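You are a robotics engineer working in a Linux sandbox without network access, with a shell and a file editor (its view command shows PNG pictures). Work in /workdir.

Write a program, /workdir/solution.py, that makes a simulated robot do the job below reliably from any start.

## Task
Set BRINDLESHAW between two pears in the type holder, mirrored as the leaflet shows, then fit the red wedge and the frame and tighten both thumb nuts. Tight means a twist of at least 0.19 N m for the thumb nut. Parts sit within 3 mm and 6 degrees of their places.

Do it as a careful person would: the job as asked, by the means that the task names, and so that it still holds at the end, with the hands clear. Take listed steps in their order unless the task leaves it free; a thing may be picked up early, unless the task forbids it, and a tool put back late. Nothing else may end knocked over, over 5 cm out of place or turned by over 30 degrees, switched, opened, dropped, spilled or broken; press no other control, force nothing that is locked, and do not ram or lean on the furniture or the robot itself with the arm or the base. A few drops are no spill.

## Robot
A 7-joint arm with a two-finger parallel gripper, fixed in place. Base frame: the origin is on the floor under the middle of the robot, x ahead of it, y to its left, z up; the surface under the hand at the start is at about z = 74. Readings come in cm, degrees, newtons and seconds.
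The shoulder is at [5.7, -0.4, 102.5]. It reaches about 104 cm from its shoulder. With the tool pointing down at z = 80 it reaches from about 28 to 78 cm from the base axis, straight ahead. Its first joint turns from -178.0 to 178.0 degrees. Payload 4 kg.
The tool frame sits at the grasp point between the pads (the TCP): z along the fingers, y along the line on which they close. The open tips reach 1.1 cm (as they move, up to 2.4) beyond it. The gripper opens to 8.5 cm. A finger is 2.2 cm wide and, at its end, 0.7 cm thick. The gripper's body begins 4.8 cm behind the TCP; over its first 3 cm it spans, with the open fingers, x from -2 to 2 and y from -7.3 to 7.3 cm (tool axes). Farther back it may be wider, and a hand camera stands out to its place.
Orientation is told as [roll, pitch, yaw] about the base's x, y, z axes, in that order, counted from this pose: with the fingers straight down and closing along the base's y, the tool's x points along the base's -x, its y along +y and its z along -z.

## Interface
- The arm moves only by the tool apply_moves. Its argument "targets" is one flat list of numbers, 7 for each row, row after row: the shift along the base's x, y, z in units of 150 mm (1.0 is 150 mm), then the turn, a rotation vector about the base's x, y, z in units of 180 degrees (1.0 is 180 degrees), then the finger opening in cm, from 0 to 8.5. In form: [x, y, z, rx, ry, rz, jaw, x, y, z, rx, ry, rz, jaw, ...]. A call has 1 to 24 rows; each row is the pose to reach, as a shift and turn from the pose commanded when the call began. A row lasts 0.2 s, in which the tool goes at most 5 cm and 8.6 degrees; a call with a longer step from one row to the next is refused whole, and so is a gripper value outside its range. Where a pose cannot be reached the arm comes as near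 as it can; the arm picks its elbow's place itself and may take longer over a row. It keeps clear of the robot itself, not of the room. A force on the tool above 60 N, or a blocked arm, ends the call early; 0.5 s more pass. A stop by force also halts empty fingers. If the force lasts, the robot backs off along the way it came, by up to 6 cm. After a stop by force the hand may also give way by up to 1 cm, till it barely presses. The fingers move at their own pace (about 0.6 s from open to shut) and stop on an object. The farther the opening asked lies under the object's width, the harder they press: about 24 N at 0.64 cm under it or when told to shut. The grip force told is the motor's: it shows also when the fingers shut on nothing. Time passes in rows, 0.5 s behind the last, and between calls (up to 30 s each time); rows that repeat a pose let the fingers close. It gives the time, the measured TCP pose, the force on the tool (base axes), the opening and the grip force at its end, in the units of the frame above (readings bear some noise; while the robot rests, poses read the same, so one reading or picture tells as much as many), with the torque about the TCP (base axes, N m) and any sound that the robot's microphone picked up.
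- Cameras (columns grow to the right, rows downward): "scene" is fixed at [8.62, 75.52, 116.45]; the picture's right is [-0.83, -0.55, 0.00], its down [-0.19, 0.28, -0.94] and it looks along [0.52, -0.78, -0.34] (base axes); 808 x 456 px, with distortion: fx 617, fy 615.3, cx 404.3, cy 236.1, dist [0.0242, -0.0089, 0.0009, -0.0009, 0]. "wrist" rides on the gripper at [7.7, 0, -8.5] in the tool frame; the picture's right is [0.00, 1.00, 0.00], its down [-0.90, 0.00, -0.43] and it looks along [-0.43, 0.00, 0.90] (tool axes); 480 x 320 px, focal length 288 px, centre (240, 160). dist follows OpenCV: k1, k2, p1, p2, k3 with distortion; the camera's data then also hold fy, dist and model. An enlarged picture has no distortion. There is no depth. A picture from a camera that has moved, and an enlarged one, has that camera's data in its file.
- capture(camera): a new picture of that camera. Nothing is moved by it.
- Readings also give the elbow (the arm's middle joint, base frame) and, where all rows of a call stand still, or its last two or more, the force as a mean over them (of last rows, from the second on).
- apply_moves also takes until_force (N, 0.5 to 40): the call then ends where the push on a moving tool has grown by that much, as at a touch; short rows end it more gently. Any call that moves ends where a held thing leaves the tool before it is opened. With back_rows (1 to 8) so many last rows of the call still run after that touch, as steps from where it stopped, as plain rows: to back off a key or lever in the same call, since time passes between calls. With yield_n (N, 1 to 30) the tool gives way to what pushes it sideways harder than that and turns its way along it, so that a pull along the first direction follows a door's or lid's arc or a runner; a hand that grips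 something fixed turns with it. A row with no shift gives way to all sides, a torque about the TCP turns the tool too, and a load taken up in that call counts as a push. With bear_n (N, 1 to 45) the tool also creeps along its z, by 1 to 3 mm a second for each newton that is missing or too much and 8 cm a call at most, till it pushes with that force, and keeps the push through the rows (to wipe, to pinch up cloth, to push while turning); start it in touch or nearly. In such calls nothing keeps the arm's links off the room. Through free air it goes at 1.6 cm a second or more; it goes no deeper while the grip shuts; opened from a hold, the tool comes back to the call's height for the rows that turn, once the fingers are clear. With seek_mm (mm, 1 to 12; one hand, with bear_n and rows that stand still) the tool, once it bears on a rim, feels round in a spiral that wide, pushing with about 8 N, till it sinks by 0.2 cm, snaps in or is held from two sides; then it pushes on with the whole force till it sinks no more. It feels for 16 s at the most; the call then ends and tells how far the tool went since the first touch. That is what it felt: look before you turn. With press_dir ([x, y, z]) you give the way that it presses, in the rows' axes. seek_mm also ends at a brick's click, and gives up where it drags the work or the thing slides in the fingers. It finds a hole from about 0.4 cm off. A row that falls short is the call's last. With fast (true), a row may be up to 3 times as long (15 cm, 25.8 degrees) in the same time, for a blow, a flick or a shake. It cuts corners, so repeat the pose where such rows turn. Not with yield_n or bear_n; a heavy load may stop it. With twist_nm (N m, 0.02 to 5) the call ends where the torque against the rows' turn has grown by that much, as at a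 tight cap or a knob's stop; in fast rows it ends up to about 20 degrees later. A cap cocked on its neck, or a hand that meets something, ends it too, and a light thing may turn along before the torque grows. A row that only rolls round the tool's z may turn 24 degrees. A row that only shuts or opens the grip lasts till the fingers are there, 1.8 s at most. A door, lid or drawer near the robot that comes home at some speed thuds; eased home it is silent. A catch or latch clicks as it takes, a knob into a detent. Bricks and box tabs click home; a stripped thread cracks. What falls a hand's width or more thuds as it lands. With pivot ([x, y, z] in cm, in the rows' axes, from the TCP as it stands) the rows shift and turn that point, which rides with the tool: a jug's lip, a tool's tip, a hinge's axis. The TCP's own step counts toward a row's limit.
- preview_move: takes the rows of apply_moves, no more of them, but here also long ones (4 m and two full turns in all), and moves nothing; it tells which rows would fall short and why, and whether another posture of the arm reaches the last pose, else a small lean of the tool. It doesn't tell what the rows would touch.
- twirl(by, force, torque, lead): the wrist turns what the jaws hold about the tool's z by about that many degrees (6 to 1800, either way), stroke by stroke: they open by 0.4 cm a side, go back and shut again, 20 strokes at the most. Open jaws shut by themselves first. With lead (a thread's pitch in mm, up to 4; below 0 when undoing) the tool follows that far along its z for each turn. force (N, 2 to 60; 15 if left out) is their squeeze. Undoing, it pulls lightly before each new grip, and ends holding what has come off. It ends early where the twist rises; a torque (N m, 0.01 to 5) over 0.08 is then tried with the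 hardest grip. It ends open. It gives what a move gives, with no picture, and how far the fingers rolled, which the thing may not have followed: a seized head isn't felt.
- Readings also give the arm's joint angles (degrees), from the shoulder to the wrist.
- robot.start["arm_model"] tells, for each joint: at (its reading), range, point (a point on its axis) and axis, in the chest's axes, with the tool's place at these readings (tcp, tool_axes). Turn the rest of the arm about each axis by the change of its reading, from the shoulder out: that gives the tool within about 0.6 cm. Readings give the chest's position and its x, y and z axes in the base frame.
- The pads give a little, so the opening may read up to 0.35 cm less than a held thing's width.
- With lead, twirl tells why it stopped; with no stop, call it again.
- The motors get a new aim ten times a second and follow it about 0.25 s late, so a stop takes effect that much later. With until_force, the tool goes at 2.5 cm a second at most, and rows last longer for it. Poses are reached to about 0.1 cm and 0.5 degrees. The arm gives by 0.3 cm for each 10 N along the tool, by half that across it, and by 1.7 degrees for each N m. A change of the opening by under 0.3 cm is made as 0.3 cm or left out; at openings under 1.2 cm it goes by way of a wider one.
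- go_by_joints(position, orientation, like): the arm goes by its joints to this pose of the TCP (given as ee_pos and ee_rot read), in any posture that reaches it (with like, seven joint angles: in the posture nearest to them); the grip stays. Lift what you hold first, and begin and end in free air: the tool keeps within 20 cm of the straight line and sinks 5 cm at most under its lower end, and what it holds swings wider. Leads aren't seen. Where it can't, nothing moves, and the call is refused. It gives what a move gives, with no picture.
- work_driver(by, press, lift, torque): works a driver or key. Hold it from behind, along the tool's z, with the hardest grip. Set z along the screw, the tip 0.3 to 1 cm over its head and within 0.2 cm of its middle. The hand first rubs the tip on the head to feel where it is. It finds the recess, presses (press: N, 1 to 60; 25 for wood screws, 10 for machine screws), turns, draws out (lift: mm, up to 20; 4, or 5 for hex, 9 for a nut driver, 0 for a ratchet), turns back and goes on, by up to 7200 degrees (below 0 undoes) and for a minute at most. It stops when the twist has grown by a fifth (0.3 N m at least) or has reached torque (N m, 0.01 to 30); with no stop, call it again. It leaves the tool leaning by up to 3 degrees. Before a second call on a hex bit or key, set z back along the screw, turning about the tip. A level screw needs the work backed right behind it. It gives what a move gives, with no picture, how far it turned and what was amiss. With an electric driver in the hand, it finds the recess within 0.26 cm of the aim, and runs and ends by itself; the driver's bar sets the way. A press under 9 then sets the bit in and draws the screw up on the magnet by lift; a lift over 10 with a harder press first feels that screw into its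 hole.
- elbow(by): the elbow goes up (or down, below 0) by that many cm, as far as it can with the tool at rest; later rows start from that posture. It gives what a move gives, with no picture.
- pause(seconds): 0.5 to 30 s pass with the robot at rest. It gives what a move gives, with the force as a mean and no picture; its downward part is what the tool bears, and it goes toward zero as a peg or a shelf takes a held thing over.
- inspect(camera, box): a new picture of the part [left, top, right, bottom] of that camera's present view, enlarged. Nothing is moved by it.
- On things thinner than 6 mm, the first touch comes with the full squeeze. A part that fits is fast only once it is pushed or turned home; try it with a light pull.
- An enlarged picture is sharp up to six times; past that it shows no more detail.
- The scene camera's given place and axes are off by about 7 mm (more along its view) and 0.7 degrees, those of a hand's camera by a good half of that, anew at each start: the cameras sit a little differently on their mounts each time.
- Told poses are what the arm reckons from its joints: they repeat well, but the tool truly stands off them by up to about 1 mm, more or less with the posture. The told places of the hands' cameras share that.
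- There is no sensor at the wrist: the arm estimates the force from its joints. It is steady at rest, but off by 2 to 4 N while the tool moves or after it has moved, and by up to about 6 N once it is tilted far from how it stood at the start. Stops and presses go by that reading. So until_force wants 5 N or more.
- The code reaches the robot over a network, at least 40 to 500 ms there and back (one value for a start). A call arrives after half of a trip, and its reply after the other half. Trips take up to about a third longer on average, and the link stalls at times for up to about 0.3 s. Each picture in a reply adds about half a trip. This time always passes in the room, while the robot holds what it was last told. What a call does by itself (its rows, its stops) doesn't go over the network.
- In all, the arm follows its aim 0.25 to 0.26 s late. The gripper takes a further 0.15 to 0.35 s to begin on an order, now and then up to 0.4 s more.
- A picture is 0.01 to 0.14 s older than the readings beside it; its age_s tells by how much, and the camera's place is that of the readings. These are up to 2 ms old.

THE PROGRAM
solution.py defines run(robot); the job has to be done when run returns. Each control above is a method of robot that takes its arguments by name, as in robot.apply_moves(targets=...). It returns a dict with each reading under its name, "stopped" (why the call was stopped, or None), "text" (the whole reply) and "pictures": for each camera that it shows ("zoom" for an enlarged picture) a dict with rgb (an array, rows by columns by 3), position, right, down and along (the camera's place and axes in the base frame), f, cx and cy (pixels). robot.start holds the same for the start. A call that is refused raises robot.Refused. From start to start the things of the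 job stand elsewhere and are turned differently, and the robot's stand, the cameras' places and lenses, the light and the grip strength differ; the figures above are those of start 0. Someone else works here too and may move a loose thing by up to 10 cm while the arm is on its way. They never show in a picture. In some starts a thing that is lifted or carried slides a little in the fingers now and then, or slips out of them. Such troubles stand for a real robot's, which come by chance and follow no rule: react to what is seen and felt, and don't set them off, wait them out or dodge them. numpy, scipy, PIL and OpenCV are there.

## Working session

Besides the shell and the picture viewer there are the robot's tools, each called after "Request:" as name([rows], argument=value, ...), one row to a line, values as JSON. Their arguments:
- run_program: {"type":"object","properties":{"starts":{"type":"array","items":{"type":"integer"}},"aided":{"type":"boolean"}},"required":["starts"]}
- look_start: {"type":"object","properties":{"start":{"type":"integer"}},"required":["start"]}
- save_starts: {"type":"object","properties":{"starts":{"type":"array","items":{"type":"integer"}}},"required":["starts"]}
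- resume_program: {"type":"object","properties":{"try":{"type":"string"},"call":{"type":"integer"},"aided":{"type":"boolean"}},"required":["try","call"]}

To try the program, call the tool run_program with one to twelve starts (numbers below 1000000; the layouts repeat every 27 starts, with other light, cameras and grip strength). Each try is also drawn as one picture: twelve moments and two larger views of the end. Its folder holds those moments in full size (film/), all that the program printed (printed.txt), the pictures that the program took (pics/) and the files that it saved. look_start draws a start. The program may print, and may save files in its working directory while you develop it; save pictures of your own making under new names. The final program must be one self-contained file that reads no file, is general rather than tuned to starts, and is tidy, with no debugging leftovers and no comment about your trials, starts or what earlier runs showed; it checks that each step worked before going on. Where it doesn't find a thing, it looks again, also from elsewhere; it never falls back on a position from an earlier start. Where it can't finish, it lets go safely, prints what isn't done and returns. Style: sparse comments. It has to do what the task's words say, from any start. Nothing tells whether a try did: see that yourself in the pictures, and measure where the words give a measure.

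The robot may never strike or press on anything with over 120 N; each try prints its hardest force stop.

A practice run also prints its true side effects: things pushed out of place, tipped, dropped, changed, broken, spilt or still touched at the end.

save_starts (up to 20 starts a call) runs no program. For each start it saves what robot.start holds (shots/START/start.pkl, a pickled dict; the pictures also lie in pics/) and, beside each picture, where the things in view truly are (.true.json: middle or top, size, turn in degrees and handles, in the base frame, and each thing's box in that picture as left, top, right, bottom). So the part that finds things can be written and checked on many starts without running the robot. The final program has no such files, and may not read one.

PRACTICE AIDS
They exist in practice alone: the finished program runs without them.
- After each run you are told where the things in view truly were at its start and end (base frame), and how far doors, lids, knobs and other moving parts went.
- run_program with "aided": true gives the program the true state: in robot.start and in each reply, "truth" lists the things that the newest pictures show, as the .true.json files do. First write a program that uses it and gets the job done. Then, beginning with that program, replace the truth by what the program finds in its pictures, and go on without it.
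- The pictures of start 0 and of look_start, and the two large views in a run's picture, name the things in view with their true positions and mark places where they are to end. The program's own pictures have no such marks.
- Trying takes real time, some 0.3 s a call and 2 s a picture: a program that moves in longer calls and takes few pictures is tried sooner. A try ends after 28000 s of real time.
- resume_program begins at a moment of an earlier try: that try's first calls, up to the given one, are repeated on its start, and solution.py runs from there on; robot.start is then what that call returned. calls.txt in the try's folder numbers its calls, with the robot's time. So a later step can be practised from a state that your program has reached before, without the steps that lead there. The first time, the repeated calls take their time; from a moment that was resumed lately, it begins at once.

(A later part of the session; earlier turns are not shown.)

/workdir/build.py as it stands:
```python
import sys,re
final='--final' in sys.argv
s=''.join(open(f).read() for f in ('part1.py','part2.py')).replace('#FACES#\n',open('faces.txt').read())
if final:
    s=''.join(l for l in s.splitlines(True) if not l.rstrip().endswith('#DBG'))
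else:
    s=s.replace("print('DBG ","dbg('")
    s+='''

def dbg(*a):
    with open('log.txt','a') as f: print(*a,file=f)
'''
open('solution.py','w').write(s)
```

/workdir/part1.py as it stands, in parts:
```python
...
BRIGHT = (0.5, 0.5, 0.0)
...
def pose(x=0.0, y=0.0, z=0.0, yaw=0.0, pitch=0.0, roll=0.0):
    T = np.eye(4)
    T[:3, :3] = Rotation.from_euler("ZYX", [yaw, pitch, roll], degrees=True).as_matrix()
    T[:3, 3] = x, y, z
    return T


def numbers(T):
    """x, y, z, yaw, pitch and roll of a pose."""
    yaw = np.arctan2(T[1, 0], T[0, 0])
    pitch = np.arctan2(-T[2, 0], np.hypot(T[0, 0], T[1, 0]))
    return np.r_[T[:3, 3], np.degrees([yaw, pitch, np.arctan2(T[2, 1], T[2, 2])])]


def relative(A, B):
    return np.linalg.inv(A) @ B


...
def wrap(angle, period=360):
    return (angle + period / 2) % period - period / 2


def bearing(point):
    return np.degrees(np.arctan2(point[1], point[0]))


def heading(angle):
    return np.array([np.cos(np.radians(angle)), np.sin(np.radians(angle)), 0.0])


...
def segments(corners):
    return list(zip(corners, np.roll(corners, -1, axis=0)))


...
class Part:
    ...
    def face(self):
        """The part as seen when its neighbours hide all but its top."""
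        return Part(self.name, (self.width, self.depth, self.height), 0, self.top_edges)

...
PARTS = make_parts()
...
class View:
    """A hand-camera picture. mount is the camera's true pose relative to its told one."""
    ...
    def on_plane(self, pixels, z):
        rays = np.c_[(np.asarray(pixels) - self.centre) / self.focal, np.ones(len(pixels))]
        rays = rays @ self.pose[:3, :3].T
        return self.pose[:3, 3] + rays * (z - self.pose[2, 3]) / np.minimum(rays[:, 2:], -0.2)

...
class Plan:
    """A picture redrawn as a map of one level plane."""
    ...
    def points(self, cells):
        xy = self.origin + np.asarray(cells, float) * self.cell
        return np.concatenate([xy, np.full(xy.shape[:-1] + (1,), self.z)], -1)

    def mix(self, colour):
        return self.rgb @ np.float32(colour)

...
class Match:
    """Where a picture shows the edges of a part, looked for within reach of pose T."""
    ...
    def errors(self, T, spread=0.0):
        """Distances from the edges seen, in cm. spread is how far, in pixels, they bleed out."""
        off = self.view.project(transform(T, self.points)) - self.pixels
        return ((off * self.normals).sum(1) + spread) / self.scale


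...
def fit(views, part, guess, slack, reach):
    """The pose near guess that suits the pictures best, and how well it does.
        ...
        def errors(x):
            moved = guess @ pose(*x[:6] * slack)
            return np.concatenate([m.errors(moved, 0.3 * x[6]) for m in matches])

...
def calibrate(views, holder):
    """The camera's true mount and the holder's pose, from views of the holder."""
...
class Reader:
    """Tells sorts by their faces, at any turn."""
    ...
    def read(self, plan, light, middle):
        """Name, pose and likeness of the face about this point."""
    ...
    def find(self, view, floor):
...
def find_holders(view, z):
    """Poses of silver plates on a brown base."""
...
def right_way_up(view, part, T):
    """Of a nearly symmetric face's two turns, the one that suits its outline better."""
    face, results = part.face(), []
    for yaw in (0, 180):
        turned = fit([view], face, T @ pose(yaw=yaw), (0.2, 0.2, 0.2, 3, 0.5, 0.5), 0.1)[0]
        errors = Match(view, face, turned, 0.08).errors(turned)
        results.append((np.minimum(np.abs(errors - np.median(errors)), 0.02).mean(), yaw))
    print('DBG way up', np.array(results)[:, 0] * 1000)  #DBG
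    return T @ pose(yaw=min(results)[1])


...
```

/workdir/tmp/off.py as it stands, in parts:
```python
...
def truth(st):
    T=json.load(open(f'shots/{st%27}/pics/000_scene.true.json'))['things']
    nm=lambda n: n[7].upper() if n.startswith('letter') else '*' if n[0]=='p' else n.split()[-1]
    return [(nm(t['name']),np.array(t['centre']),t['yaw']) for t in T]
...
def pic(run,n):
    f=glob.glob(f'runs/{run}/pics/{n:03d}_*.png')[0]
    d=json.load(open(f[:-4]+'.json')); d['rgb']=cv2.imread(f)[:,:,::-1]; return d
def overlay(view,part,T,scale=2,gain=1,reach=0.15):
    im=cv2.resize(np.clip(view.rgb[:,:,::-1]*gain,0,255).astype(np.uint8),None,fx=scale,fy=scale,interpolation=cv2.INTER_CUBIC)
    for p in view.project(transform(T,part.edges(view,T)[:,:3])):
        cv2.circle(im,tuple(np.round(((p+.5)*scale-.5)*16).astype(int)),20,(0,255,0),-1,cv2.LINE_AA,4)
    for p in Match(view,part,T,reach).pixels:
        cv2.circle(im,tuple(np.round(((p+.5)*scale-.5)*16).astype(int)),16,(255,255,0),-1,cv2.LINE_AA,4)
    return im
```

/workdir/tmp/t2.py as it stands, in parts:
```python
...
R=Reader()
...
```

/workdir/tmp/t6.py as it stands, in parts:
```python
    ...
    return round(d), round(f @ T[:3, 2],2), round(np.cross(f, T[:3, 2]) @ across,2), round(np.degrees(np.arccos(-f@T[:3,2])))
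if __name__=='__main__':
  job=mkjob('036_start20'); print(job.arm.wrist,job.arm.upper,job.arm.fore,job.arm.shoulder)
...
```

View /workdir/runs/051_start103/film.png

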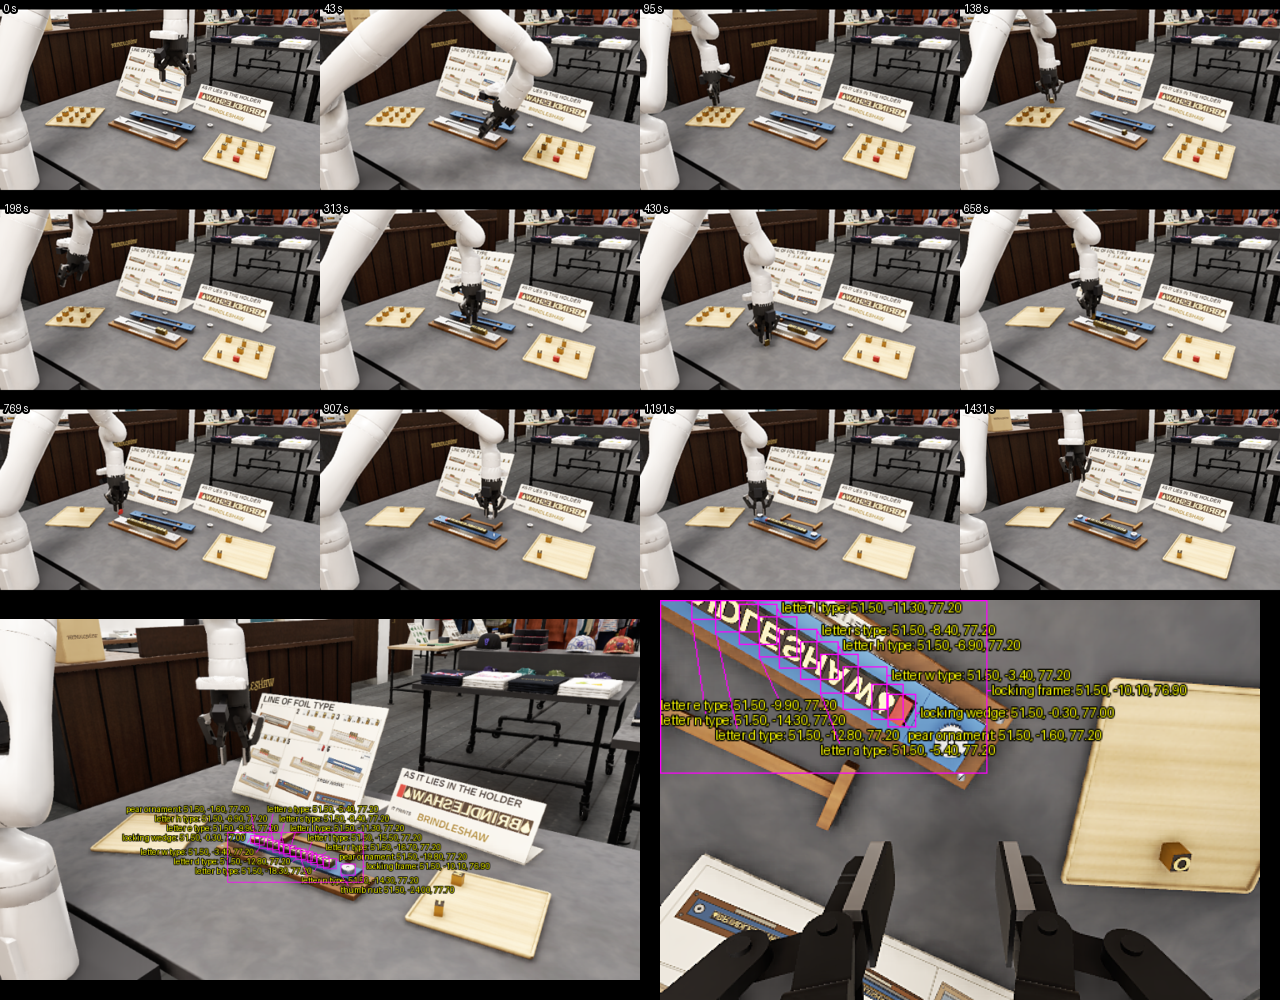

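```bash
cd /workdir && ls runs/051_start103/pics | sed -n 1,140p | grep png | tr '\n' ' '; echo; cat tmp/n.py; echo ------; cat tmp/n2.py; echo -----; cat tmp/off.py; cat tmp/m.py
```

```text
000_scene.png 000_wrist.png 004_wrist.png 007_zoom.png 009_zoom.png 012_zoom.png 014_zoom.png 017_zoom.png 019_zoom.png 022_zoom.png 024_zoom.png 027_zoom.png 029_zoom.png 034_wrist.png 035_zoom.png 037_zoom.png 040_wrist.png 041_zoom.png 042_zoom.png 045_wrist.png 046_zoom.png 047_zoom.png 050_wrist.png 051_zoom.png 052_zoom.png 054_wrist.png 055_zoom.png 056_zoom.png 060_wrist.png 061_zoom.png 062_zoom.png 066_wrist.png 067_zoom.png 068_zoom.png 072_zoom.png 075_zoom.png 084_zoom.png 094_zoom.png 096_zoom.png 099_zoom.png 107_zoom.png 117_zoom.png 119_zoom.png 123_zoom.png 131_zoom.png 140_zoom.png 144_zoom.png 146_zoom.png 154_zoom.png 163_zoom.png 168_zoom.png 171_zoom.png 173_zoom.png 180_zoom.png 188_zoom.png 191_zoom.png 196_zoom.png 205_zoom.png 214_zoom.png 217_zoom.png 219_zoom.png 227_zoom.png 236_zoom.png 240_zoom.png 242_zoom.png 251_zoom.png 254_zoom.png 256_zoom.png 263_zoom.png 265_zoom.png 
from off import *
import solution
solution.dbg=lambda *a:None
N=PARTS['N']; o=N.outline[0]; print(o); print(-o)
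# all close-ups of N
res=[]
for run in sorted(glob.glob('runs/0[12]*_start*')):
    r=run.split('/')[1]
    try: S=pickle.load(open(run+'/state.pkl','rb')); log=open(run+'/log.txt').read()
    except Exception: continue
    if 'tint' not in S: continue
    st=int(r.split('start')[1])
    try: tr=[t for t in truth(st) if t[0]=='N'][0]
    except Exception: continue
    T=pose(*tr[1][:2],74.4,tr[2])
    for d in pics(r):
        v=View(d,S['mount'],S['tint'])
        px=v.project(N.top(T)); dist=np.linalg.norm(v.pose[:3,3]-N.top(T))
        if v.focal/dist>45 and np.abs(px-[240,160]).max()<60:
            out=[]
            for yaw in (0,180):
                F,q=fit([v],N.face(),T@pose(yaw=yaw),(0.3,0.3,0.2,3,0.5,0.5),0.2)
                m=Match(v,N.face(),F,0.08); e=m.errors(F)
                out.append(np.sqrt(np.minimum((e-np.median(e))**2,0.012**2).mean())*1000)
            print(r,d['file'][-12:],round(v.focal/dist),round(q,2),np.array(out))
            res.append((r,d['file']))
pickle.dump(res,open('tmp/npics.pkl','wb'))
------
from off import *
import solution
solution.dbg=lambda *a:None
N=PARTS['N']
for r,f in pickle.load(open('tmp/npics.pkl','rb')):
    S=pickle.load(open(f'runs/{r}/state.pkl','rb')); st=int(r.split('start')[1])
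    tr=[t for t in truth(st) if t[0]=='N'][0]; T=pose(*tr[1][:2],74.4,tr[2])
    v=View(pic(r,int(f.split('/')[-1][:3])),S['mount'],S['tint'])
    F,q=fit([v],N.face(),T,(0.3,0.3,0.2,3,0.5,0.5),0.2)
    m=Match(v,N.face(),F,0.08); e=m.errors(F)
    o=N.outline[0]; out=[]
    for a,b in segments(o):
        d=(b-a)/np.linalg.norm(b-a); t=(m.points[:,:2]-a)@d; n=np.abs(np.cross(d,m.points[:,:2]-a))
        s=(n<1e-3)&(t>0.05)&(t<np.linalg.norm(b-a)-0.05)
        out.append(np.median(e[s])*1000)
    print(r,f[-12:],np.array(out).round(0), numbers(relative(F,v.pose))[:3].round())
-----
import sys,glob,json,re; sys.path.insert(0,'.')
from solution import *
np.set_printoptions(precision=2,suppress=True,linewidth=170)
def pics(run):
    out=[]
    for f in sorted(glob.glob(f'runs/{run}/pics/*.png'),key=lambda f:int(f.split('/')[-1].split('_')[0])):
        if f.split('/')[-1].startswith('000'): continue
        d=json.load(open(f[:-4]+'.json')); d['rgb']=cv2.imread(f)[:,:,::-1]; d['file']=f; out.append(d)
    return out
def truth(st):
    T=json.load(open(f'shots/{st%27}/pics/000_scene.true.json'))['things']
    nm=lambda n: n[7].upper() if n.startswith('letter') else '*' if n[0]=='p' else n.split()[-1]
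    return [(nm(t['name']),np.array(t['centre']),t['yaw']) for t in T]
import pickle
def pic(run,n):
    f=glob.glob(f'runs/{run}/pics/{n:03d}_*.png')[0]
    d=json.load(open(f[:-4]+'.json')); d['rgb']=cv2.imread(f)[:,:,::-1]; return d
def overlay(view,part,T,scale=2,gain=1,reach=0.15):
    im=cv2.resize(np.clip(view.rgb[:,:,::-1]*gain,0,255).astype(np.uint8),None,fx=scale,fy=scale,interpolation=cv2.INTER_CUBIC)
    for p in view.project(transform(T,part.edges(view,T)[:,:3])):
        cv2.circle(im,tuple(np.round(((p+.5)*scale-.5)*16).astype(int)),20,(0,255,0),-1,cv2.LINE_AA,4)
    for p in Match(view,part,T,reach).pixels:
        cv2.circle(im,tuple(np.round(((p+.5)*scale-.5)*16).astype(int)),16,(255,255,0),-1,cv2.LINE_AA,4)
    return im
import sys, cv2, numpy as np
# usage: m.py out ncols scale files...
out,n,sc=sys.argv[1],int(sys.argv[2]),float(sys.argv[3])
ims=[]
for f in sys.argv[4:]:
    im=cv2.imread(f); im=cv2.resize(im,None,fx=sc,fy=sc,interpolation=cv2.INTER_AREA if sc<1 else cv2.INTER_CUBIC)
    cv2.putText(im,f.split('/')[-1][:-4],(3,14),0,0.45,(0,255,255),1); ims.append(im)
H=max(i.shape[0] for i in ims);W=max(i.shape[1] for i in ims)
ims=[cv2.copyMakeBorder(i,0,H-i.shape[0],0,W-i.shape[1],0) for i in ims]
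while len(ims)%n: ims.append(np.zeros_like(ims[0]))
cv2.imwrite(out,np.vstack([np.hstack(ims[i:i+n]) for i in range(0,len(ims),n)]))
```

```bash
cd /workdir && P=runs/051_start103/pics; python3 tmp/m.py tmp/a.png 3 1 $P/163_zoom.png $P/168_zoom.png $P/171_zoom.png $P/173_zoom.png $P/180_zoom.png $P/188_zoom.png
```

```text
(no output)
```

View /workdir/tmp/a.png

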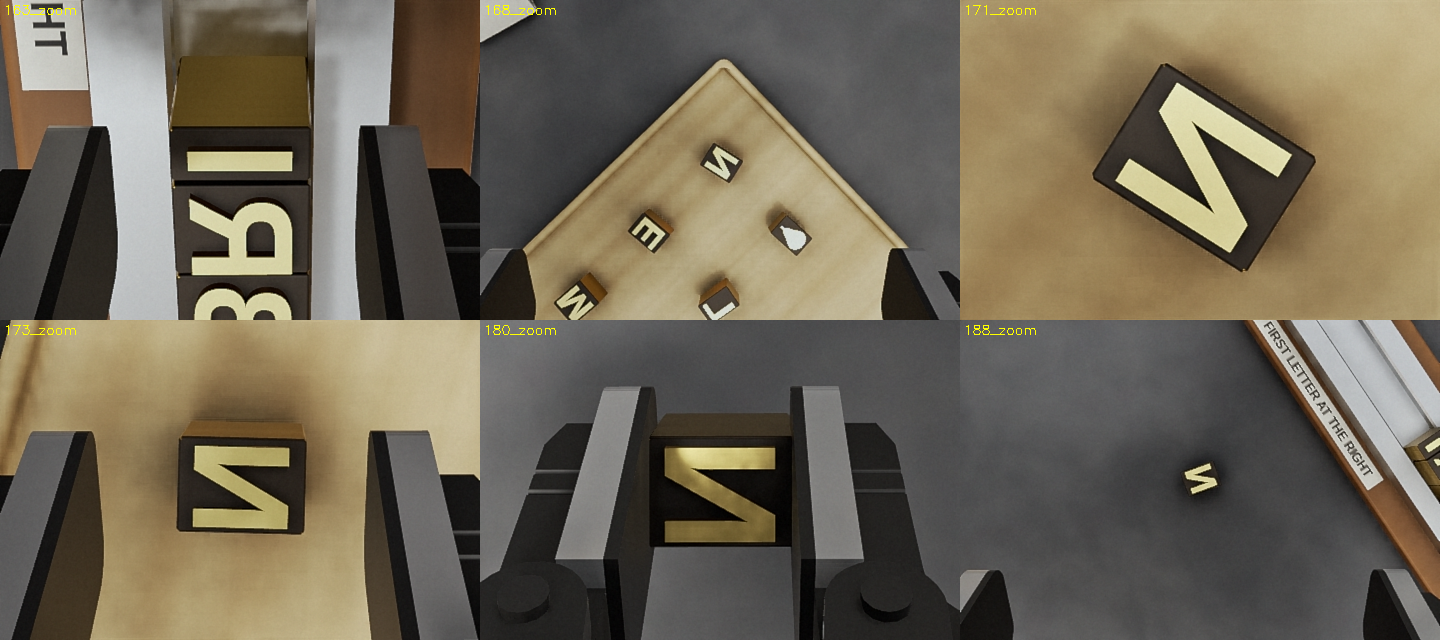

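```bash
cd /workdir && cat > tmp/n3.py <<'EOF'
from off import *
import os
N=PARTS['N']; R=Reader()
out=[]
for run in sorted(glob.glob('runs/0[2345]*_start*')):
    r=run.split('/')[1]
    try: st=int(r.split('start')[1])
    except Exception: continue
    try: tr=[t for t in truth(st) if t[0]=='N'][0]
    except Exception: continue
    for f in sorted(glob.glob(run+'/pics/*_zoom.json')):
        d=json.load(open(f))
        if d['along'][2]>-0.995 or not 1500<d['f'] or not 92<d['position'][2]<98: continue
        d['rgb']=cv2.imread(f[:-5]+'.png')[:,:,::-1]
        v=View(d,np.eye(4))
        c=v.on_plane(np.array([[240,160.]]),76.7)[0]
        near=np.linalg.norm(c[:2]-tr[1][:2])<1.2
        floor=74.4 if near else 74.0
        plan=Plan(v,floor+2.3,R.CELL); light=plan.mix(BRIGHT)
        best=max((R.read(plan,light,c+[dx,dy,0]) for dx in(-.4,0,.4) for dy in (-.4,0,.4)),key=lambda x:x[2])
        if best[0]!='N' or best[2]<0.8: continue
        T=best[1]
        if near and abs(wrap(numbers(T)[3]-tr[2]))>90: T=T@pose(yaw=180)
        out.append((r,f[:-5]+'.png',near,T))
        print(r,f[-13:],near,round(best[2],2),round(wrap(numbers(T)[3]-tr[2])),flush=True)
pickle.dump(out,open('tmp/npics3.pkl','wb'))
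EOF
python3 tmp/n3.py 2>&1 | tail -90; P=runs/051_start103/pics; python3 tmp/m.py tmp/a.png 2 1.5 $P/171_zoom.png $P/191_zoom.png
```

```text
021_start6 167_zoom.json True 0.98 0
022_start5 451_zoom.json True 0.93 -1
022_start5 468_zoom.json False 0.95 114
022_start5 537_zoom.json False 0.93 -111
022_start5 560_zoom.json False 0.96 -111
022_start5 577_zoom.json False 0.96 -171
023_start11 168_zoom.json True 0.97 0
023_start13 168_zoom.json True 0.9 -1
023_start13 192_zoom.json False 0.95 -16
023_start14 171_zoom.json True 0.93 0
023_start14 191_zoom.json False 0.96 -100
023_start14 208_zoom.json False 0.96 -105
023_start5 168_zoom.json True 0.96 -1
023_start5 190_zoom.json False 0.93 159
036_start15 170_zoom.json True 0.98 -1
036_start16 173_zoom.json True 0.99 1
036_start16 194_zoom.json False 0.97 151
036_start17 169_zoom.json True 0.97 0
036_start20 169_zoom.json True 0.97 0
036_start20 189_zoom.json False 0.98 140
036_start23 166_zoom.json True 0.96 -3
036_start23 189_zoom.json False 0.95 137
036_start26 198_zoom.json True 0.96 2
036_start26 301_zoom.json False 0.96 37
041_start19 172_zoom.json True 0.94 1
041_start20 194_zoom.json True 0.97 0
041_start20 214_zoom.json False 0.97 -40
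041_start20 277_zoom.json False 0.95 140
041_start21 401_zoom.json True 0.97 2
041_start21 420_zoom.json False 0.97 -93
041_start22 166_zoom.json True 0.94 1
041_start22 186_zoom.json False 0.96 146
041_start23 165_zoom.json True 0.95 -3
041_start23 187_zoom.json False 0.95 -43
041_start25 202_zoom.json True 0.91 2
041_start25 223_zoom.json False 0.93 -23
041_start26 183_zoom.json True 0.96 2
042_start27 183_zoom.json True 0.96 2
042_start29 232_zoom.json True 0.92 -1
042_start31 258_zoom.json True 0.95 -2
042_start32 168_zoom.json True 0.97 -1
042_start32 184_zoom.json True 0.98 -11
042_start32 204_zoom.json False 0.93 69
042_start35 169_zoom.json True 0.98 1
042_start38 168_zoom.json True 0.96 0
042_start41 182_zoom.json True 0.95 0
042_start41 202_zoom.json False 0.97 80
042_start44 254_zoom.json True 0.96 0
044_start35 446_zoom.json True 0.97 1
044_start35 518_zoom.json False 0.94 1
045_start27 368_zoom.json True 0.95 2
046_start21 280_zoom.json True 0.97 2
046_start21 299_zoom.json False 0.97 -93
050_start19 174_zoom.json True 0.98 1
051_start101 170_zoom.json True 0.98 0
051_start101 188_zoom.json False 0.96 140
051_start102 178_zoom.json True 0.96 2
051_start102 197_zoom.json False 0.95 87
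051_start103 171_zoom.json True 0.95 1
051_start103 191_zoom.json False 0.98 -34
051_start104 167_zoom.json True 0.95 2
051_start104 187_zoom.json False 0.94 -38
051_start105 276_zoom.json True 0.97 1
051_start105 296_zoom.json False 0.94 156
051_start106 183_zoom.json True 0.98 2
051_start106 204_zoom.json False 0.98 -23
```

View /workdir/tmp/a.png

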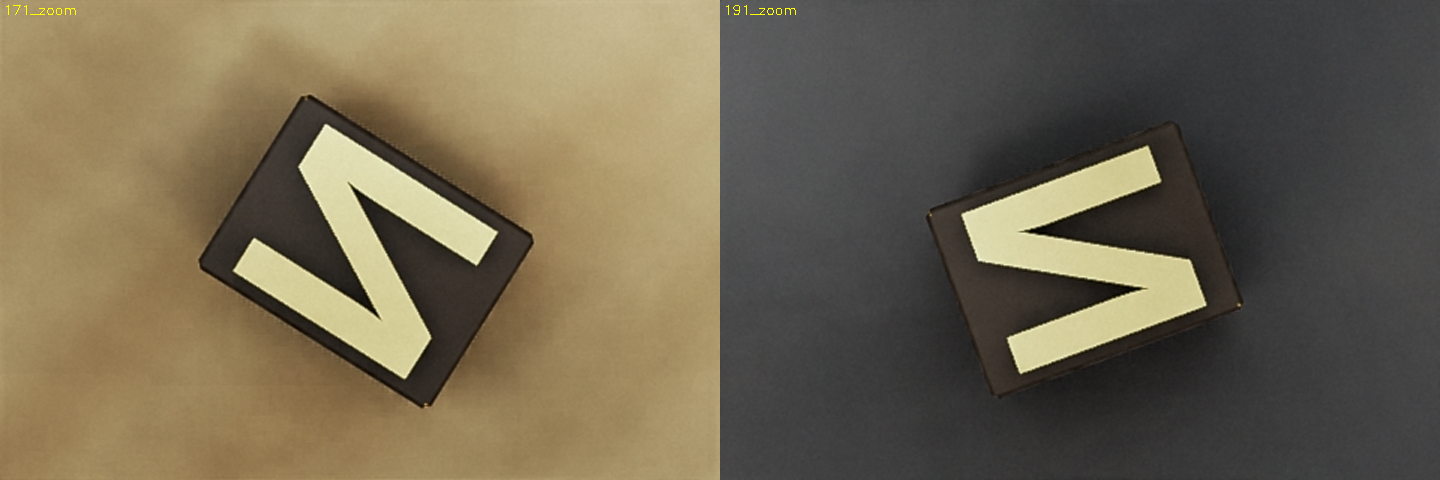

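```bash
cd /workdir && cat > tmp/n4.py <<'EOF'
from off import *
N=PARTS['N']; face=N.face()
o=N.outline[0]
for r,f,near,T in pickle.load(open('tmp/npics3.pkl','rb')):
    d=json.load(open(f[:-4]+'.json')); d['rgb']=cv2.imread(f)[:,:,::-1]
    v=View(d,np.eye(4)); res=[]
    for yaw in (0,180):
        F=fit([v],face,T@pose(yaw=yaw),(0.2,0.2,0.2,3,0.5,0.5),0.1)[0]
        e=Match(v,face,F,0.08).errors(F)
        res.append(np.minimum(np.abs(e-np.median(e)),0.02).mean()*1000)
        if yaw==0:
            m=Match(v,face,F,0.08); per=[]
            for a,b in segments(o):
                dd=(b-a)/np.linalg.norm(b-a); t=(m.points[:,:2]-a)@dd; q=m.points[:,:2]-a; n=np.abs(dd[0]*q[:,1]-dd[1]*q[:,0])
                s=(n<1e-3)&(t>0.05)&(t<np.linalg.norm(b-a)-0.05)
                per.append(np.median(e[s])*1000)
            eye=relative(F,v.pose)[:3,3]
    print(r,f[-12:-9],'T' if near else '-',np.array(res).round(2),'%5.2f'%(res[1]-res[0]),np.array(per).round(0),eye.round(1))
EOF
python3 tmp/n4.py
```

```text
021_start6 167 T [1.38 3.06]  1.68 [-2. -2. -3. -4. -3. -3. -2. -3. -3. -3.] [-2.8  0.8 19. ]
022_start5 451 T [1.28 2.78]  1.50 [-2. -2. -1. -1. -4. -3. -3. -2. -0. -2.] [-0.2 -0.1 19.8]
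022_start5 468 - [1.35 2.98]  1.64 [-3. -3. -2. -2. -3. -4. -4. -1. -1. -3.] [-1.5  1.7 20.2]
022_start5 537 - [1.35 2.64]  1.29 [-2. -2. -1. -1. -3. -4. -2. -2.  0. -1.] [ 2.4  0.  20.2]
022_start5 560 - [1.66 2.92]  1.26 [-2. -4. -1. -1. -4. -3. -3. -2.  1. -4.] [ 2.4 -0.  20.2]
022_start5 577 - [1.55 2.69]  1.15 [-2. -4. -1. -1. -3. -4. -4. -2. -0. -2.] [ 0.2  0.2 20.2]
023_start11 168 T [1.38 2.93]  1.55 [2. 3. 1. 0. 1. 1. 2. 1. 1. 3.] [-0.   0.  20.8]
023_start13 168 T [2.07 3.26]  1.19 [ 2.  2. -1. -4.  1.  1.  2. -1. -3.  2.] [-0.4 -0.  21.4]
023_start13 192 - [3.28 2.2 ] -1.08 [ 3. -2.  2. -3. -1. -1.  4. -5. -5.  6.] [ 0.1 -0.3 21.8]
023_start14 171 T [1.12 2.48]  1.36 [2. 1. 1. 0. 2. 2. 2. 2. 0. 3.] [ 0.3  0.4 20.9]
023_start14 191 - [2.51 1.36] -1.16 [ 4.  0.  5.  1. -1.  0.  5. -2. -1.  6.] [-0.3 -0.4 21.3]
023_start14 208 - [2.41 1.3 ] -1.11 [ 4. -0.  4.  1. -0.  0.  5. -1. -1.  5.] [-0.2 -0.5 21.3]
023_start5 168 T [1.23 2.83]  1.60 [-2. -3. -1. -1. -3. -3. -3. -2.  0. -2.] [-0.2 -0.1 19.8]
023_start5 190 - [1.42 2.62]  1.19 [-3. -4. -1. -1. -5. -4. -3. -2. -0. -4.] [-0.2  0.  20.2]
036_start15 170 T [1.6  2.81]  1.21 [-2. -4. -3. -6. -1. -4. -3. -4. -5. -2.] [-0.1  0.4 20.8]
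036_start16 173 T [1.11 2.69]  1.58 [-1. -1. -1. -2. -2. -2. -2. -1. -1. -1.] [-0.  -0.2 20.4]
036_start16 194 - [1.19 2.71]  1.52 [-1. -1. -0. -2. -0. -2. -0. -1. -1. -1.] [-0.2  0.  20.7]
036_start17 169 T [1.4  2.82]  1.42 [-4. -5. -3. -4. -5. -5. -5. -4. -3. -4.] [-0.3 -0.2 19.8]
036_start20 169 T [1.43 2.85]  1.41 [-2. -1. -3. -6. -3. -3. -2. -3. -4. -1.] [ 0.2  0.1 20.8]
036_start20 189 - [1.44 2.87]  1.43 [-2. -3. -2. -5. -2. -3. -2. -3. -4. -1.] [ 0.  -0.1 21.2]
036_start23 166 T [1.32 2.81]  1.49 [ 0. -0. -1. -3.  1. -0. -0. -1. -2.  1.] [ 0.1 -0.4 20.8]
036_start23 189 - [1.43 3.09]  1.66 [-0.  0. -1. -4.  0. -1. -1. -1. -3. -0.] [-0.2 -0.4 21.3]
036_start26 198 T [1.22 2.79]  1.56 [-2. -2. -2. -4. -2. -2. -2. -3. -2. -2.] [-0.3  0.3 20.5]
036_start26 301 - [2.78 1.34] -1.44 [-0. -6.  2. -1. -6. -4.  0. -6. -4.  2.] [-0.3 -0.1 20.9]
041_start19 172 T [1.26 2.7 ]  1.44 [ 0. -0. -0. -2. -1. -0. -0. -1. -1.  0.] [-0.1  0.3 20.6]
041_start20 194 T [1.44 2.9 ]  1.46 [-2. -3. -3. -5. -1. -3. -2. -3. -3. -2.] [ 0.1  0.1 20.8]
041_start20 214 - [2.88 1.37] -1.51 [-0. -5.  0. -4. -6. -5.  1. -7. -5.  2.] [-0.1  0.  21.2]
041_start20 277 - [1.45 2.7 ]  1.25 [-1. -2. -3. -5. -3. -3. -2. -3. -4. -1.] [ 0.2  0.  21.2]
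041_start21 401 T [1.14 2.72]  1.58 [ 0.  0.  1. -1. -1. -0.  0.  0.  0.  1.] [-0.1 -0.2 20.6]
041_start21 420 - [2.54 1.31] -1.23 [ 2. -2.  4.  1. -3. -2.  4. -3. -1.  4.] [ 0.1  0.1 20.9]
041_start22 166 T [0.94 2.62]  1.67 [-0. -1. -1. -2. -1. -2. -0. -1. -1. -1.] [ 0.1 -0.3 20.6]
041_start22 186 - [1.34 2.7 ]  1.36 [-0. -1. -0. -2. -1. -1. -1. -1. -1. -0.] [-0.1 -0.2 21. ]
041_start23 165 T [1.29 2.86]  1.57 [ 0.  0. -1. -3. -0. -1. -0. -1. -2.  1.] [-0.1 -0.4 20.8]
041_start23 187 - [2.8  1.42] -1.37 [ 1. -4.  3. -2. -3. -3.  2. -5. -4.  4.] [ 0.3  0.3 21.2]
041_start25 202 T [1.89 3.25]  1.35 [-3. -3. -1. -0. -4. -4. -3. -1.  1. -5.] [-0.3  0.2 19.4]
041_start25 223 - [2.99 1.74] -1.25 [-1. -7.  5.  2. -8. -5.  0. -3.  0. -1.] [-0.1 -0.3 19.8]
041_start26 183 T [1.22 2.82]  1.60 [-2. -3. -3. -5. -3. -3. -3. -3. -3. -2.] [-0.4  0.2 20.4]
042_start27 183 T [1.39 2.96]  1.57 [ 1.  1.  1.  1. -2. -0.  1.  1.  4. -1.] [-0.3  0.1 19.8]
042_start29 232 T [1.31 2.9 ]  1.59 [-4. -5. -3. -4. -6. -5. -5. -4. -2. -4.] [-0.   0.2 19.8]
042_start31 258 T [1.27 2.57]  1.30 [-2. -3. -0. -1. -3. -3. -3. -2. -1. -2.] [ 0.2  0.2 19.9]
042_start32 168 T [1.07 2.84]  1.77 [-5. -5. -4. -5. -5. -6. -5. -5. -4. -5.] [ 0.1  0.  20. ]
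042_start32 184 T [1.11 2.85]  1.74 [-5. -5. -4. -5. -6. -5. -5. -4. -5. -5.] [ 0.1  0.1 20. ]
042_start32 204 - [1.31 2.7 ]  1.39 [-4. -5. -3. -5. -5. -5. -5. -5. -4. -4.] [ 0.2  0.1 20.5]
042_start35 169 T [1.18 2.76]  1.58 [ 1. -0.  1. -1.  1.  0. -0.  0. -0.  0.] [ 0.4  0.4 20.6]
042_start38 168 T [1.39 3.02]  1.62 [ 1.  0. -0. -3.  1.  0.  1. -0. -1.  2.] [ 0.2 -0.4 21.1]
042_start41 182 T [1.09 2.77]  1.69 [-1. -1. -1. -1. -2. -1. -1. -1. -1. -1.] [ 0.3 -0.4 20.4]
042_start41 202 - [1.17 2.66]  1.49 [-0. -2. -0. -2. -2. -1. -2. -1. -1. -1.] [ 0.4 -0.3 20.8]
042_start44 254 T [1.42 2.81]  1.38 [ 1.  0.  1. -1.  1.  0.  2.  1.  0.  3.] [ 0.   0.1 20.8]
044_start35 446 T [1.28 2.81]  1.53 [ 1. -0.  1. -1.  0. -0. -0. -0. -0. -1.] [ 0.5  0.4 20.6]
044_start35 518 - [1.21 2.61]  1.41 [ 1.  1.  1. -1. -0. -1.  0.  1.  1.  2.] [-0.4  0.4 21. ]
045_start27 368 T [1.42 2.86]  1.44 [ 0. -1.  1.  1. -1. -1.  0.  1.  2. -2.] [-0.3  0.  19.9]
046_start21 280 T [1.12 2.67]  1.54 [ 1.  0.  1. -1.  1. -0.  1.  0. -0.  1.] [ 0.  -0.1 20.6]
046_start21 299 - [2.67 1.3 ] -1.37 [ 2. -3.  5.  0. -3. -2.  4. -3. -2.  4.] [ 0.1  0.2 21. ]
050_start19 174 T [1.12 2.73]  1.61 [ 0. -0. -0. -2. -1. -1. -0. -1. -0.  0.] [-0.1  0.4 20.6]
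051_start101 170 T [1.2  2.73]  1.53 [-2. -3. -2. -4. -4. -3. -3. -3. -3. -3.] [ 0.2 -0.  20.3]
051_start101 188 - [1.14 2.79]  1.65 [-3. -2. -3. -4. -4. -3. -3. -3. -3. -3.] [ 0.1 -0.1 20.8]
051_start102 178 T [1.35 2.79]  1.44 [-2. -2. -3. -4. -3. -3. -2. -3. -4. -2.] [-0.1  0.3 20.5]
051_start102 197 - [1.3  2.79]  1.48 [-2. -3. -2. -5. -3. -3. -3. -3. -3. -1.] [-0.3  0.4 21. ]
051_start103 171 T [1.19 2.84]  1.66 [ 0. -1. -0. -3.  0. -0.  0. -1. -1.  0.] [-0.3  0.5 20.9]
051_start103 191 - [2.8  1.57] -1.23 [ 2. -3.  3. -2. -3. -2.  2. -5. -3.  5.] [-0.1 -0.6 21.3]
051_start104 167 T [1.35 2.72]  1.37 [ 0. -1.  1.  0. -2. -1.  0.  0.  2. -0.] [-0.   0.  20.1]
051_start104 187 - [2.8  1.38] -1.42 [ 1. -4.  6.  1. -5. -3.  3. -2. -0.  3.] [ 0.  -0.1 20.6]
051_start105 276 T [1.09 2.7 ]  1.61 [-2. -2. -1. -2. -2. -2. -2. -1. -1. -1.] [ 0.1  0.2 20.2]
051_start105 296 - [1.28 2.67]  1.39 [-1. -2. -1. -2. -3. -2. -2. -0. -1. -1.] [ 0.2 -0.  20.6]
051_start106 183 T [1.35 2.9 ]  1.55 [-1. -1. -1. -2. -2. -2. -2. -1. -1. -1.] [ 0.1  0.3 20.3]
051_start106 204 - [2.81 1.44] -1.37 [ 1. -3.  4.  0. -6. -3.  2. -4. -1.  2.] [-0.3 -0.  20.6]
```

```bash
cd /workdir && P=runs/051_start103/pics; ls $P | grep png | sed -n '64,100p' | tr '\n' ' '; python3 tmp/m.py tmp/a.png 4 0.8 $P/188_zoom.png $P/191_zoom.png $P/196_zoom.png $P/205_zoom.png $P/214_zoom.png $P/217_zoom.png $P/219_zoom.png $P/227_zoom.png $P/236_zoom.png $P/240_zoom.png $P/242_zoom.png $P/251_zoom.png $P/254_zoom.png $P/256_zoom.png $P/263_zoom.png $P/265_zoom.png
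cat > tmp/n5.py <<'EOF'
from off import *
N=PARTS['N']; face=N.face(); R=Reader()
run='051_start103'
for n,z in ((171,76.7),(173,76.7),(180,None),(191,76.3),(196,76.3),(205,None),(214,78.3),(236,78.3)):
    d=pic(run,n); v=View(d,np.eye(4))
    best=None
    for zz in ([z] if z else np.arange(78,84,0.5)):
        plan=Plan(v,zz,R.CELL); light=plan.mix(BRIGHT)
        c=v.on_plane(np.array([[240,160.]]),zz)[0]
        for dx in np.arange(-1.6,1.7,.4):
            for dy in np.arange(-1.6,1.7,.4):
                r=R.read(plan,light,c+[dx,dy,0])
                if r[0]=='N' and (best is None or r[2]>best[2]): best=r
    T=best[1]; res=[]
    T=fit([v],face,T,(0.3,0.3,0.5,3,2,2),0.2)[0]
    for yaw in (0,180):
        F=fit([v],face,T@pose(yaw=yaw),(0.2,0.2,0.2,3,0.5,0.5),0.1)[0]
        e=Match(v,face,F,0.08).errors(F)
        res.append(np.minimum(np.abs(e-np.median(e)),0.02).mean()*1000)
    print(n,round(best[2],2),numbers(T),np.array(res),'camera yaw',round(bearing(d['right'])))
EOF
python3 tmp/n5.py
```

```text
240_zoom.png 242_zoom.png 251_zoom.png 254_zoom.png 256_zoom.png 263_zoom.png 265_zoom.png 267_zoom.png 274_zoom.png 281_zoom.png 283_zoom.png 291_zoom.png 299_zoom.png 303_zoom.png 305_zoom.png 312_zoom.png 320_zoom.png 323_zoom.png 332_zoom.png 340_zoom.png 342_zoom.png 346_zoom.png 348_zoom.png 355_zoom.png 364_zoom.png 367_zoom.png 369_zoom.png 376_zoom.png 385_zoom.png 388_zoom.png 390_zoom.png 397_zoom.png 406_zoom.png 409_zoom.png 411_zoom.png 418_zoom.png 427_zoom.png 171 0.95 [ 64.95 -52.18  74.05 109.01   0.    -0.11] [1.03 2.8 ] camera yaw -129
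173 0.95 [ 65.13 -52.43  74.07 -70.79  -0.42  -0.55] [3.23 1.93] camera yaw -159
180 0.87 [39.53 -9.97 79.02 76.13 -0.74 -0.62] [3.2  1.15] camera yaw -14
191 0.98 [39.71 -9.74 73.62 75.96 -0.85 -0.71] [2.58 1.46] camera yaw -34
196 0.98 [  40.77  -10.14   73.68 -103.93   -0.36    0.13] [2.38 2.85] camera yaw 165
205 0.9 [ 50.89 -10.34  78.94  89.67  -0.72   0.28] [1.72 2.47] camera yaw 0
214 0.95 [ 50.97 -14.34  75.64 -90.17  -0.03   0.02] [3.41 1.99] camera yaw 0
236 0.94 [ 50.93 -14.45  75.56 -90.23   0.14  -0.23] [2.72 2.03] camera yaw 0
```

View /workdir/tmp/a.png

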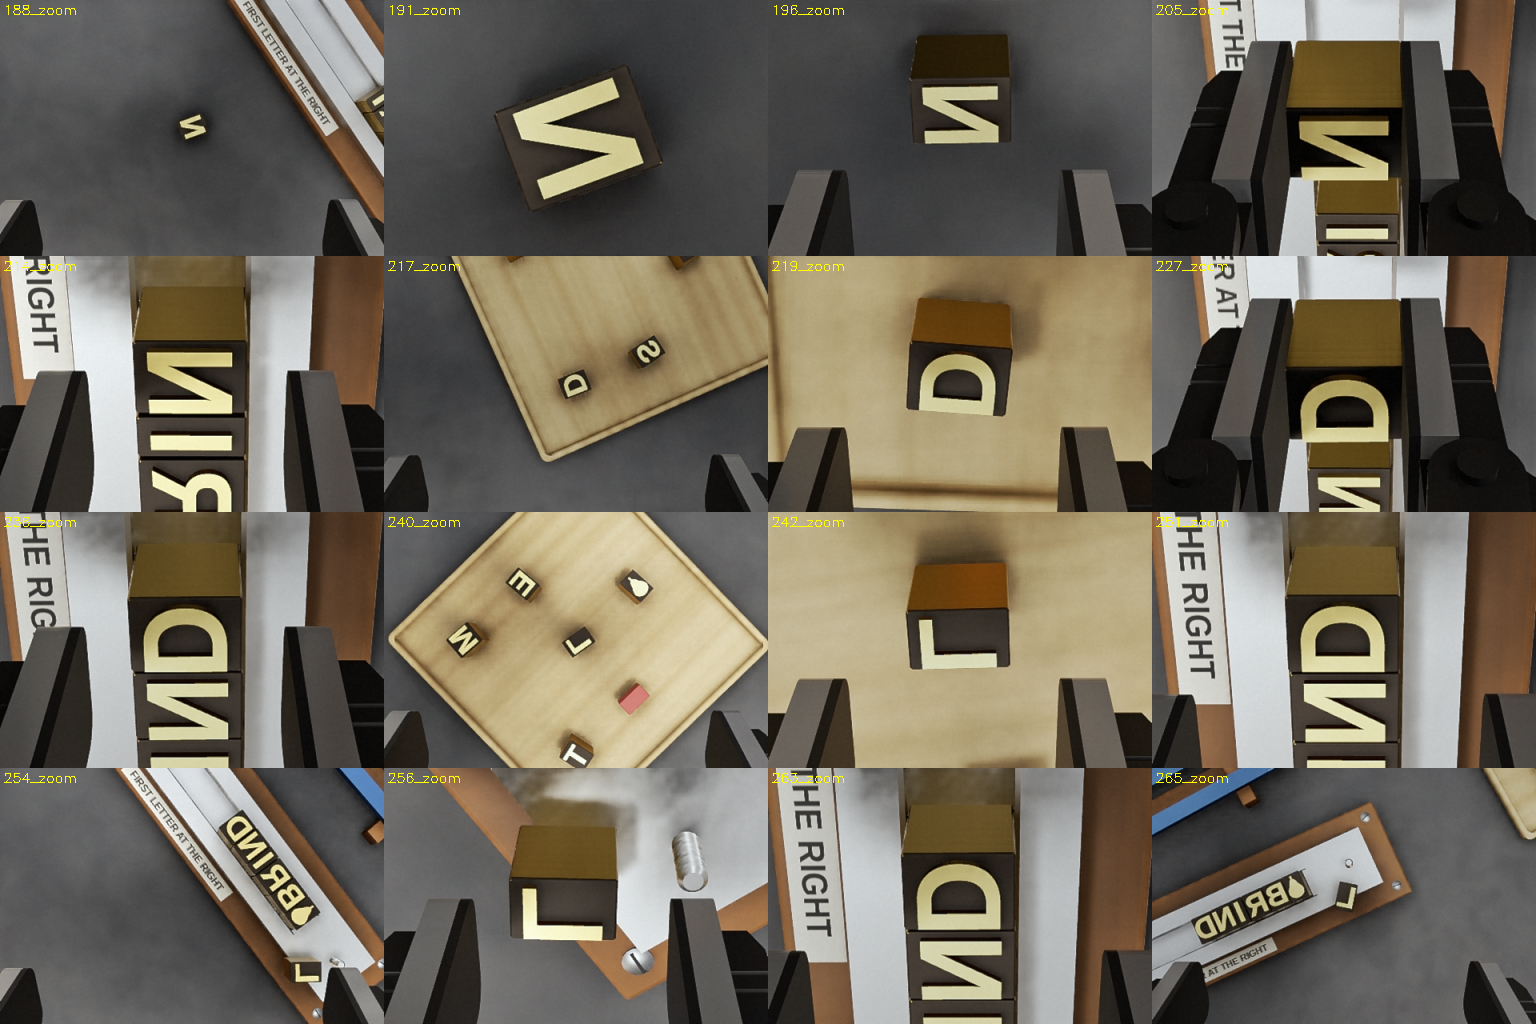

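```bash
cd /workdir && cat > tmp/n6.py <<'EOF'
from off import *
N=PARTS['N']; face=N.face(); R=Reader()
def state(run):
    fs=sorted(glob.glob(f'runs/{run}/pics/*.png'))
    fs=[f for f in fs if not f.split('/')[-1].startswith('000')]
    n=lambda f:int(f.split('/')[-1][:3])
    d=pic(run,n(fs[0])); v=View(d,np.eye(4))
    shares=v.rgb/(v.rgb.mean(-1,keepdims=True)+1e-3); tint=np.median(shares[:200],axis=(0,1))
    rough=find_holders(v,76.6)[0]
    if wrap(numbers(rough)[3]-bearing(rough[:,3]))>0: rough=rough@pose(yaw=180)
    views=[]
    for f in fs[1:]:
        if 'zoom' not in f: break
        views.append(View(pic(run,n(f)),np.eye(4),tint))
    mount,holder,q=calibrate(views,rough)
    return mount,tint,holder,q
if __name__=='__main__':
    run='051_start103'
    mount,tint,holder,q=state(run); print(numbers(mount),tint,numbers(holder),q)
    table=holder[2,3]-2.6
    above=View(pic(run,188),mount,tint); v=View(pic(run,191),mount,tint)
    T=[T for n,T,_ in R.find(above,table+0.4) if n=='N'][0]; print(numbers(T))
    for yaw in (0,180):
        F,q=fit([v],face,T@pose(yaw=yaw),(0.2,0.2,0.2,3,0.5,0.5),0.1)
        e=Match(v,face,F,0.08).errors(F)
        print(numbers(F),q,len(e),np.minimum(np.abs(e-np.median(e)),0.02).mean()*1000)
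    print(numbers(right_way_up(v,N,T)))
    cv2.imwrite('tmp/a.png',np.hstack([overlay(v,face,T,1.5),overlay(v,face,F,1.5)]))
EOF
python3 tmp/n6.py
```

```text
[ 0.57 -0.   -0.45 -0.05  0.11 -0.21] [1. 1. 1.] [ 51.53 -10.1   76.6  -90.15  -0.     0.  ] 0.876555023923445
[  40.2   -10.03   74.4  -105.     -0.      0.  ]
[  40.16  -10.09   74.16 -103.86    0.01    0.03] 0.2108843537414966 106 15.17185624913145
[ 40.16 -10.08  74.17  76.14  -0.02  -0.03] 0.2108843537414966 103 14.946590903212618
[ 40.2  -10.03  74.4   75.    -0.     0.  ]
```

View /workdir/tmp/a.png

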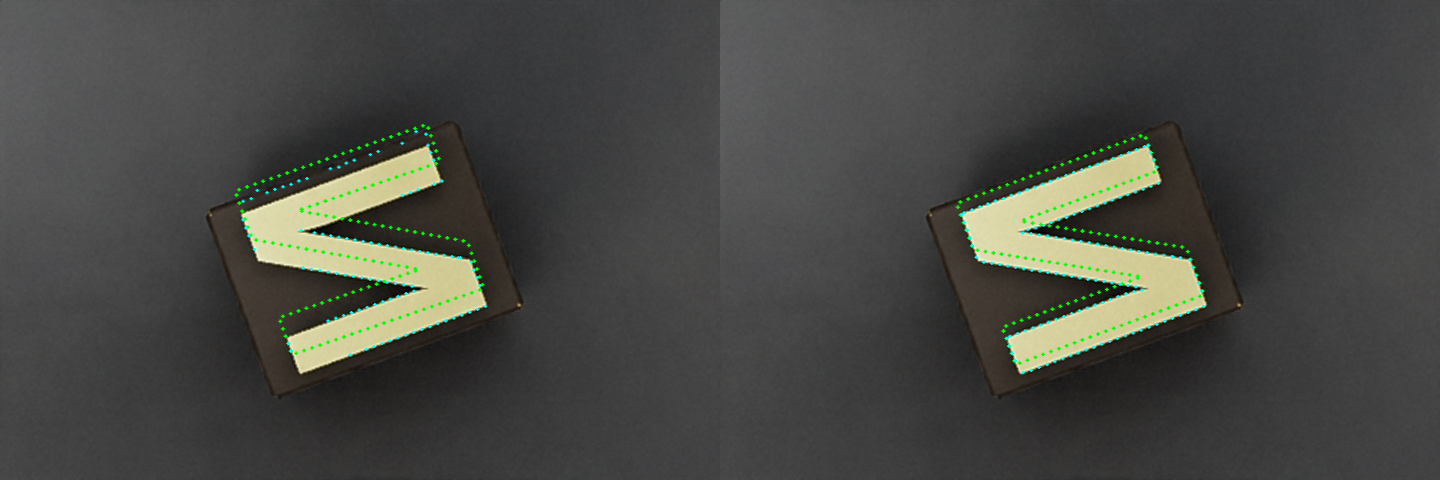

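```bash
cd /workdir && cp part1.py tmp/part1_v8.py && cp part2.py tmp/part2_v8.py && python3 - <<'EOF'
s=open('part1.py').read()
old='''    face, results = part.face(), []
    for yaw in (0, 180):
        turned = fit([view], face, T @ pose(yaw=yaw), (0.2, 0.2, 0.2, 3, 0.5, 0.5), 0.1)[0]
'''
new='''    face, results = part.face(), []
    near = fit([view], face, T, (0.4, 0.4, 0.6, 5, 0.5, 0.5), 0.5)[0]
    for yaw in (0, 180):
        turned = fit([view], face, near @ pose(yaw=yaw), (0.2, 0.2, 0.2, 3, 0.5, 0.5), 0.1)[0]
'''
assert old in s
open('part1.py','w').write(s.replace(old,new))
EOF
python3 build.py --final
sed -e "s/N=PARTS\['N'\]/N=PARTS['S']/; s/t\[0\]=='N'/t[0]=='S'/; s/best\[0\]!='N'/best[0]!='S'/; s/npics3/spics3/" tmp/n3.py > tmp/s3.py; python3 tmp/s3.py | wc -l
cat > tmp/n7.py <<'EOF'
from off import *
rng=np.random.default_rng(0)
for name,file in (('N','npics3'),('S','spics3')):
    P=PARTS[name]; bad=tot=0; tb=0
    for r,f,near,T in pickle.load(open(f'tmp/{file}.pkl','rb')):
        d=json.load(open(f[:-4]+'.json')); d['rgb']=cv2.imread(f)[:,:,::-1]
        v=View(d,np.eye(4))
        T0=fit([v],P.face(),T,(0.2,0.2,0.5,3,0.5,0.5),0.2)[0]
        ref=right_way_up(v,P,T0)
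        if near and relative(T0,ref)[0,0]<0: tb+=1; print('truth mismatch',r,f)
        for k in range(8):
            a=rng.uniform(0,360); m=rng.uniform(0.1,0.35)
            G=ref@pose(*m*heading(a)[:2],rng.uniform(-0.6,1.2),rng.uniform(-5,5)+180*(k%2))
            out=right_way_up(v,P,G); tot+=1
            if relative(ref,out)[0,0]<0: bad+=1; print(name,r,f[-12:],numbers(relative(ref,G)))
    print(name,bad,tot,tb)
EOF
python3 tmp/n7.py; python3 tmp/n6.py | tail -1
```

```text
44
N 0 528 0
S 036_start23 401_zoom.png [  -0.06   -0.34   -0.27 -176.01    0.      0.  ]
S 041_start21 522_zoom.png [  -0.03   -0.35    0.01 -179.84    0.     -0.  ]
S 042_start27 273_zoom.png [-0.07  0.33 -0.24  2.79 -0.   -0.  ]
S 051_start105 415_zoom.png [  0.04  -0.32  -0.41 178.2    0.     0.  ]
S 4 352 0
[  40.2   -10.03   74.4  -105.     -0.      0.  ]
```

```bash
cd /workdir && cp solution.py tmp/final_v3.py && grep -c DBG solution.py
```

```text
0
```

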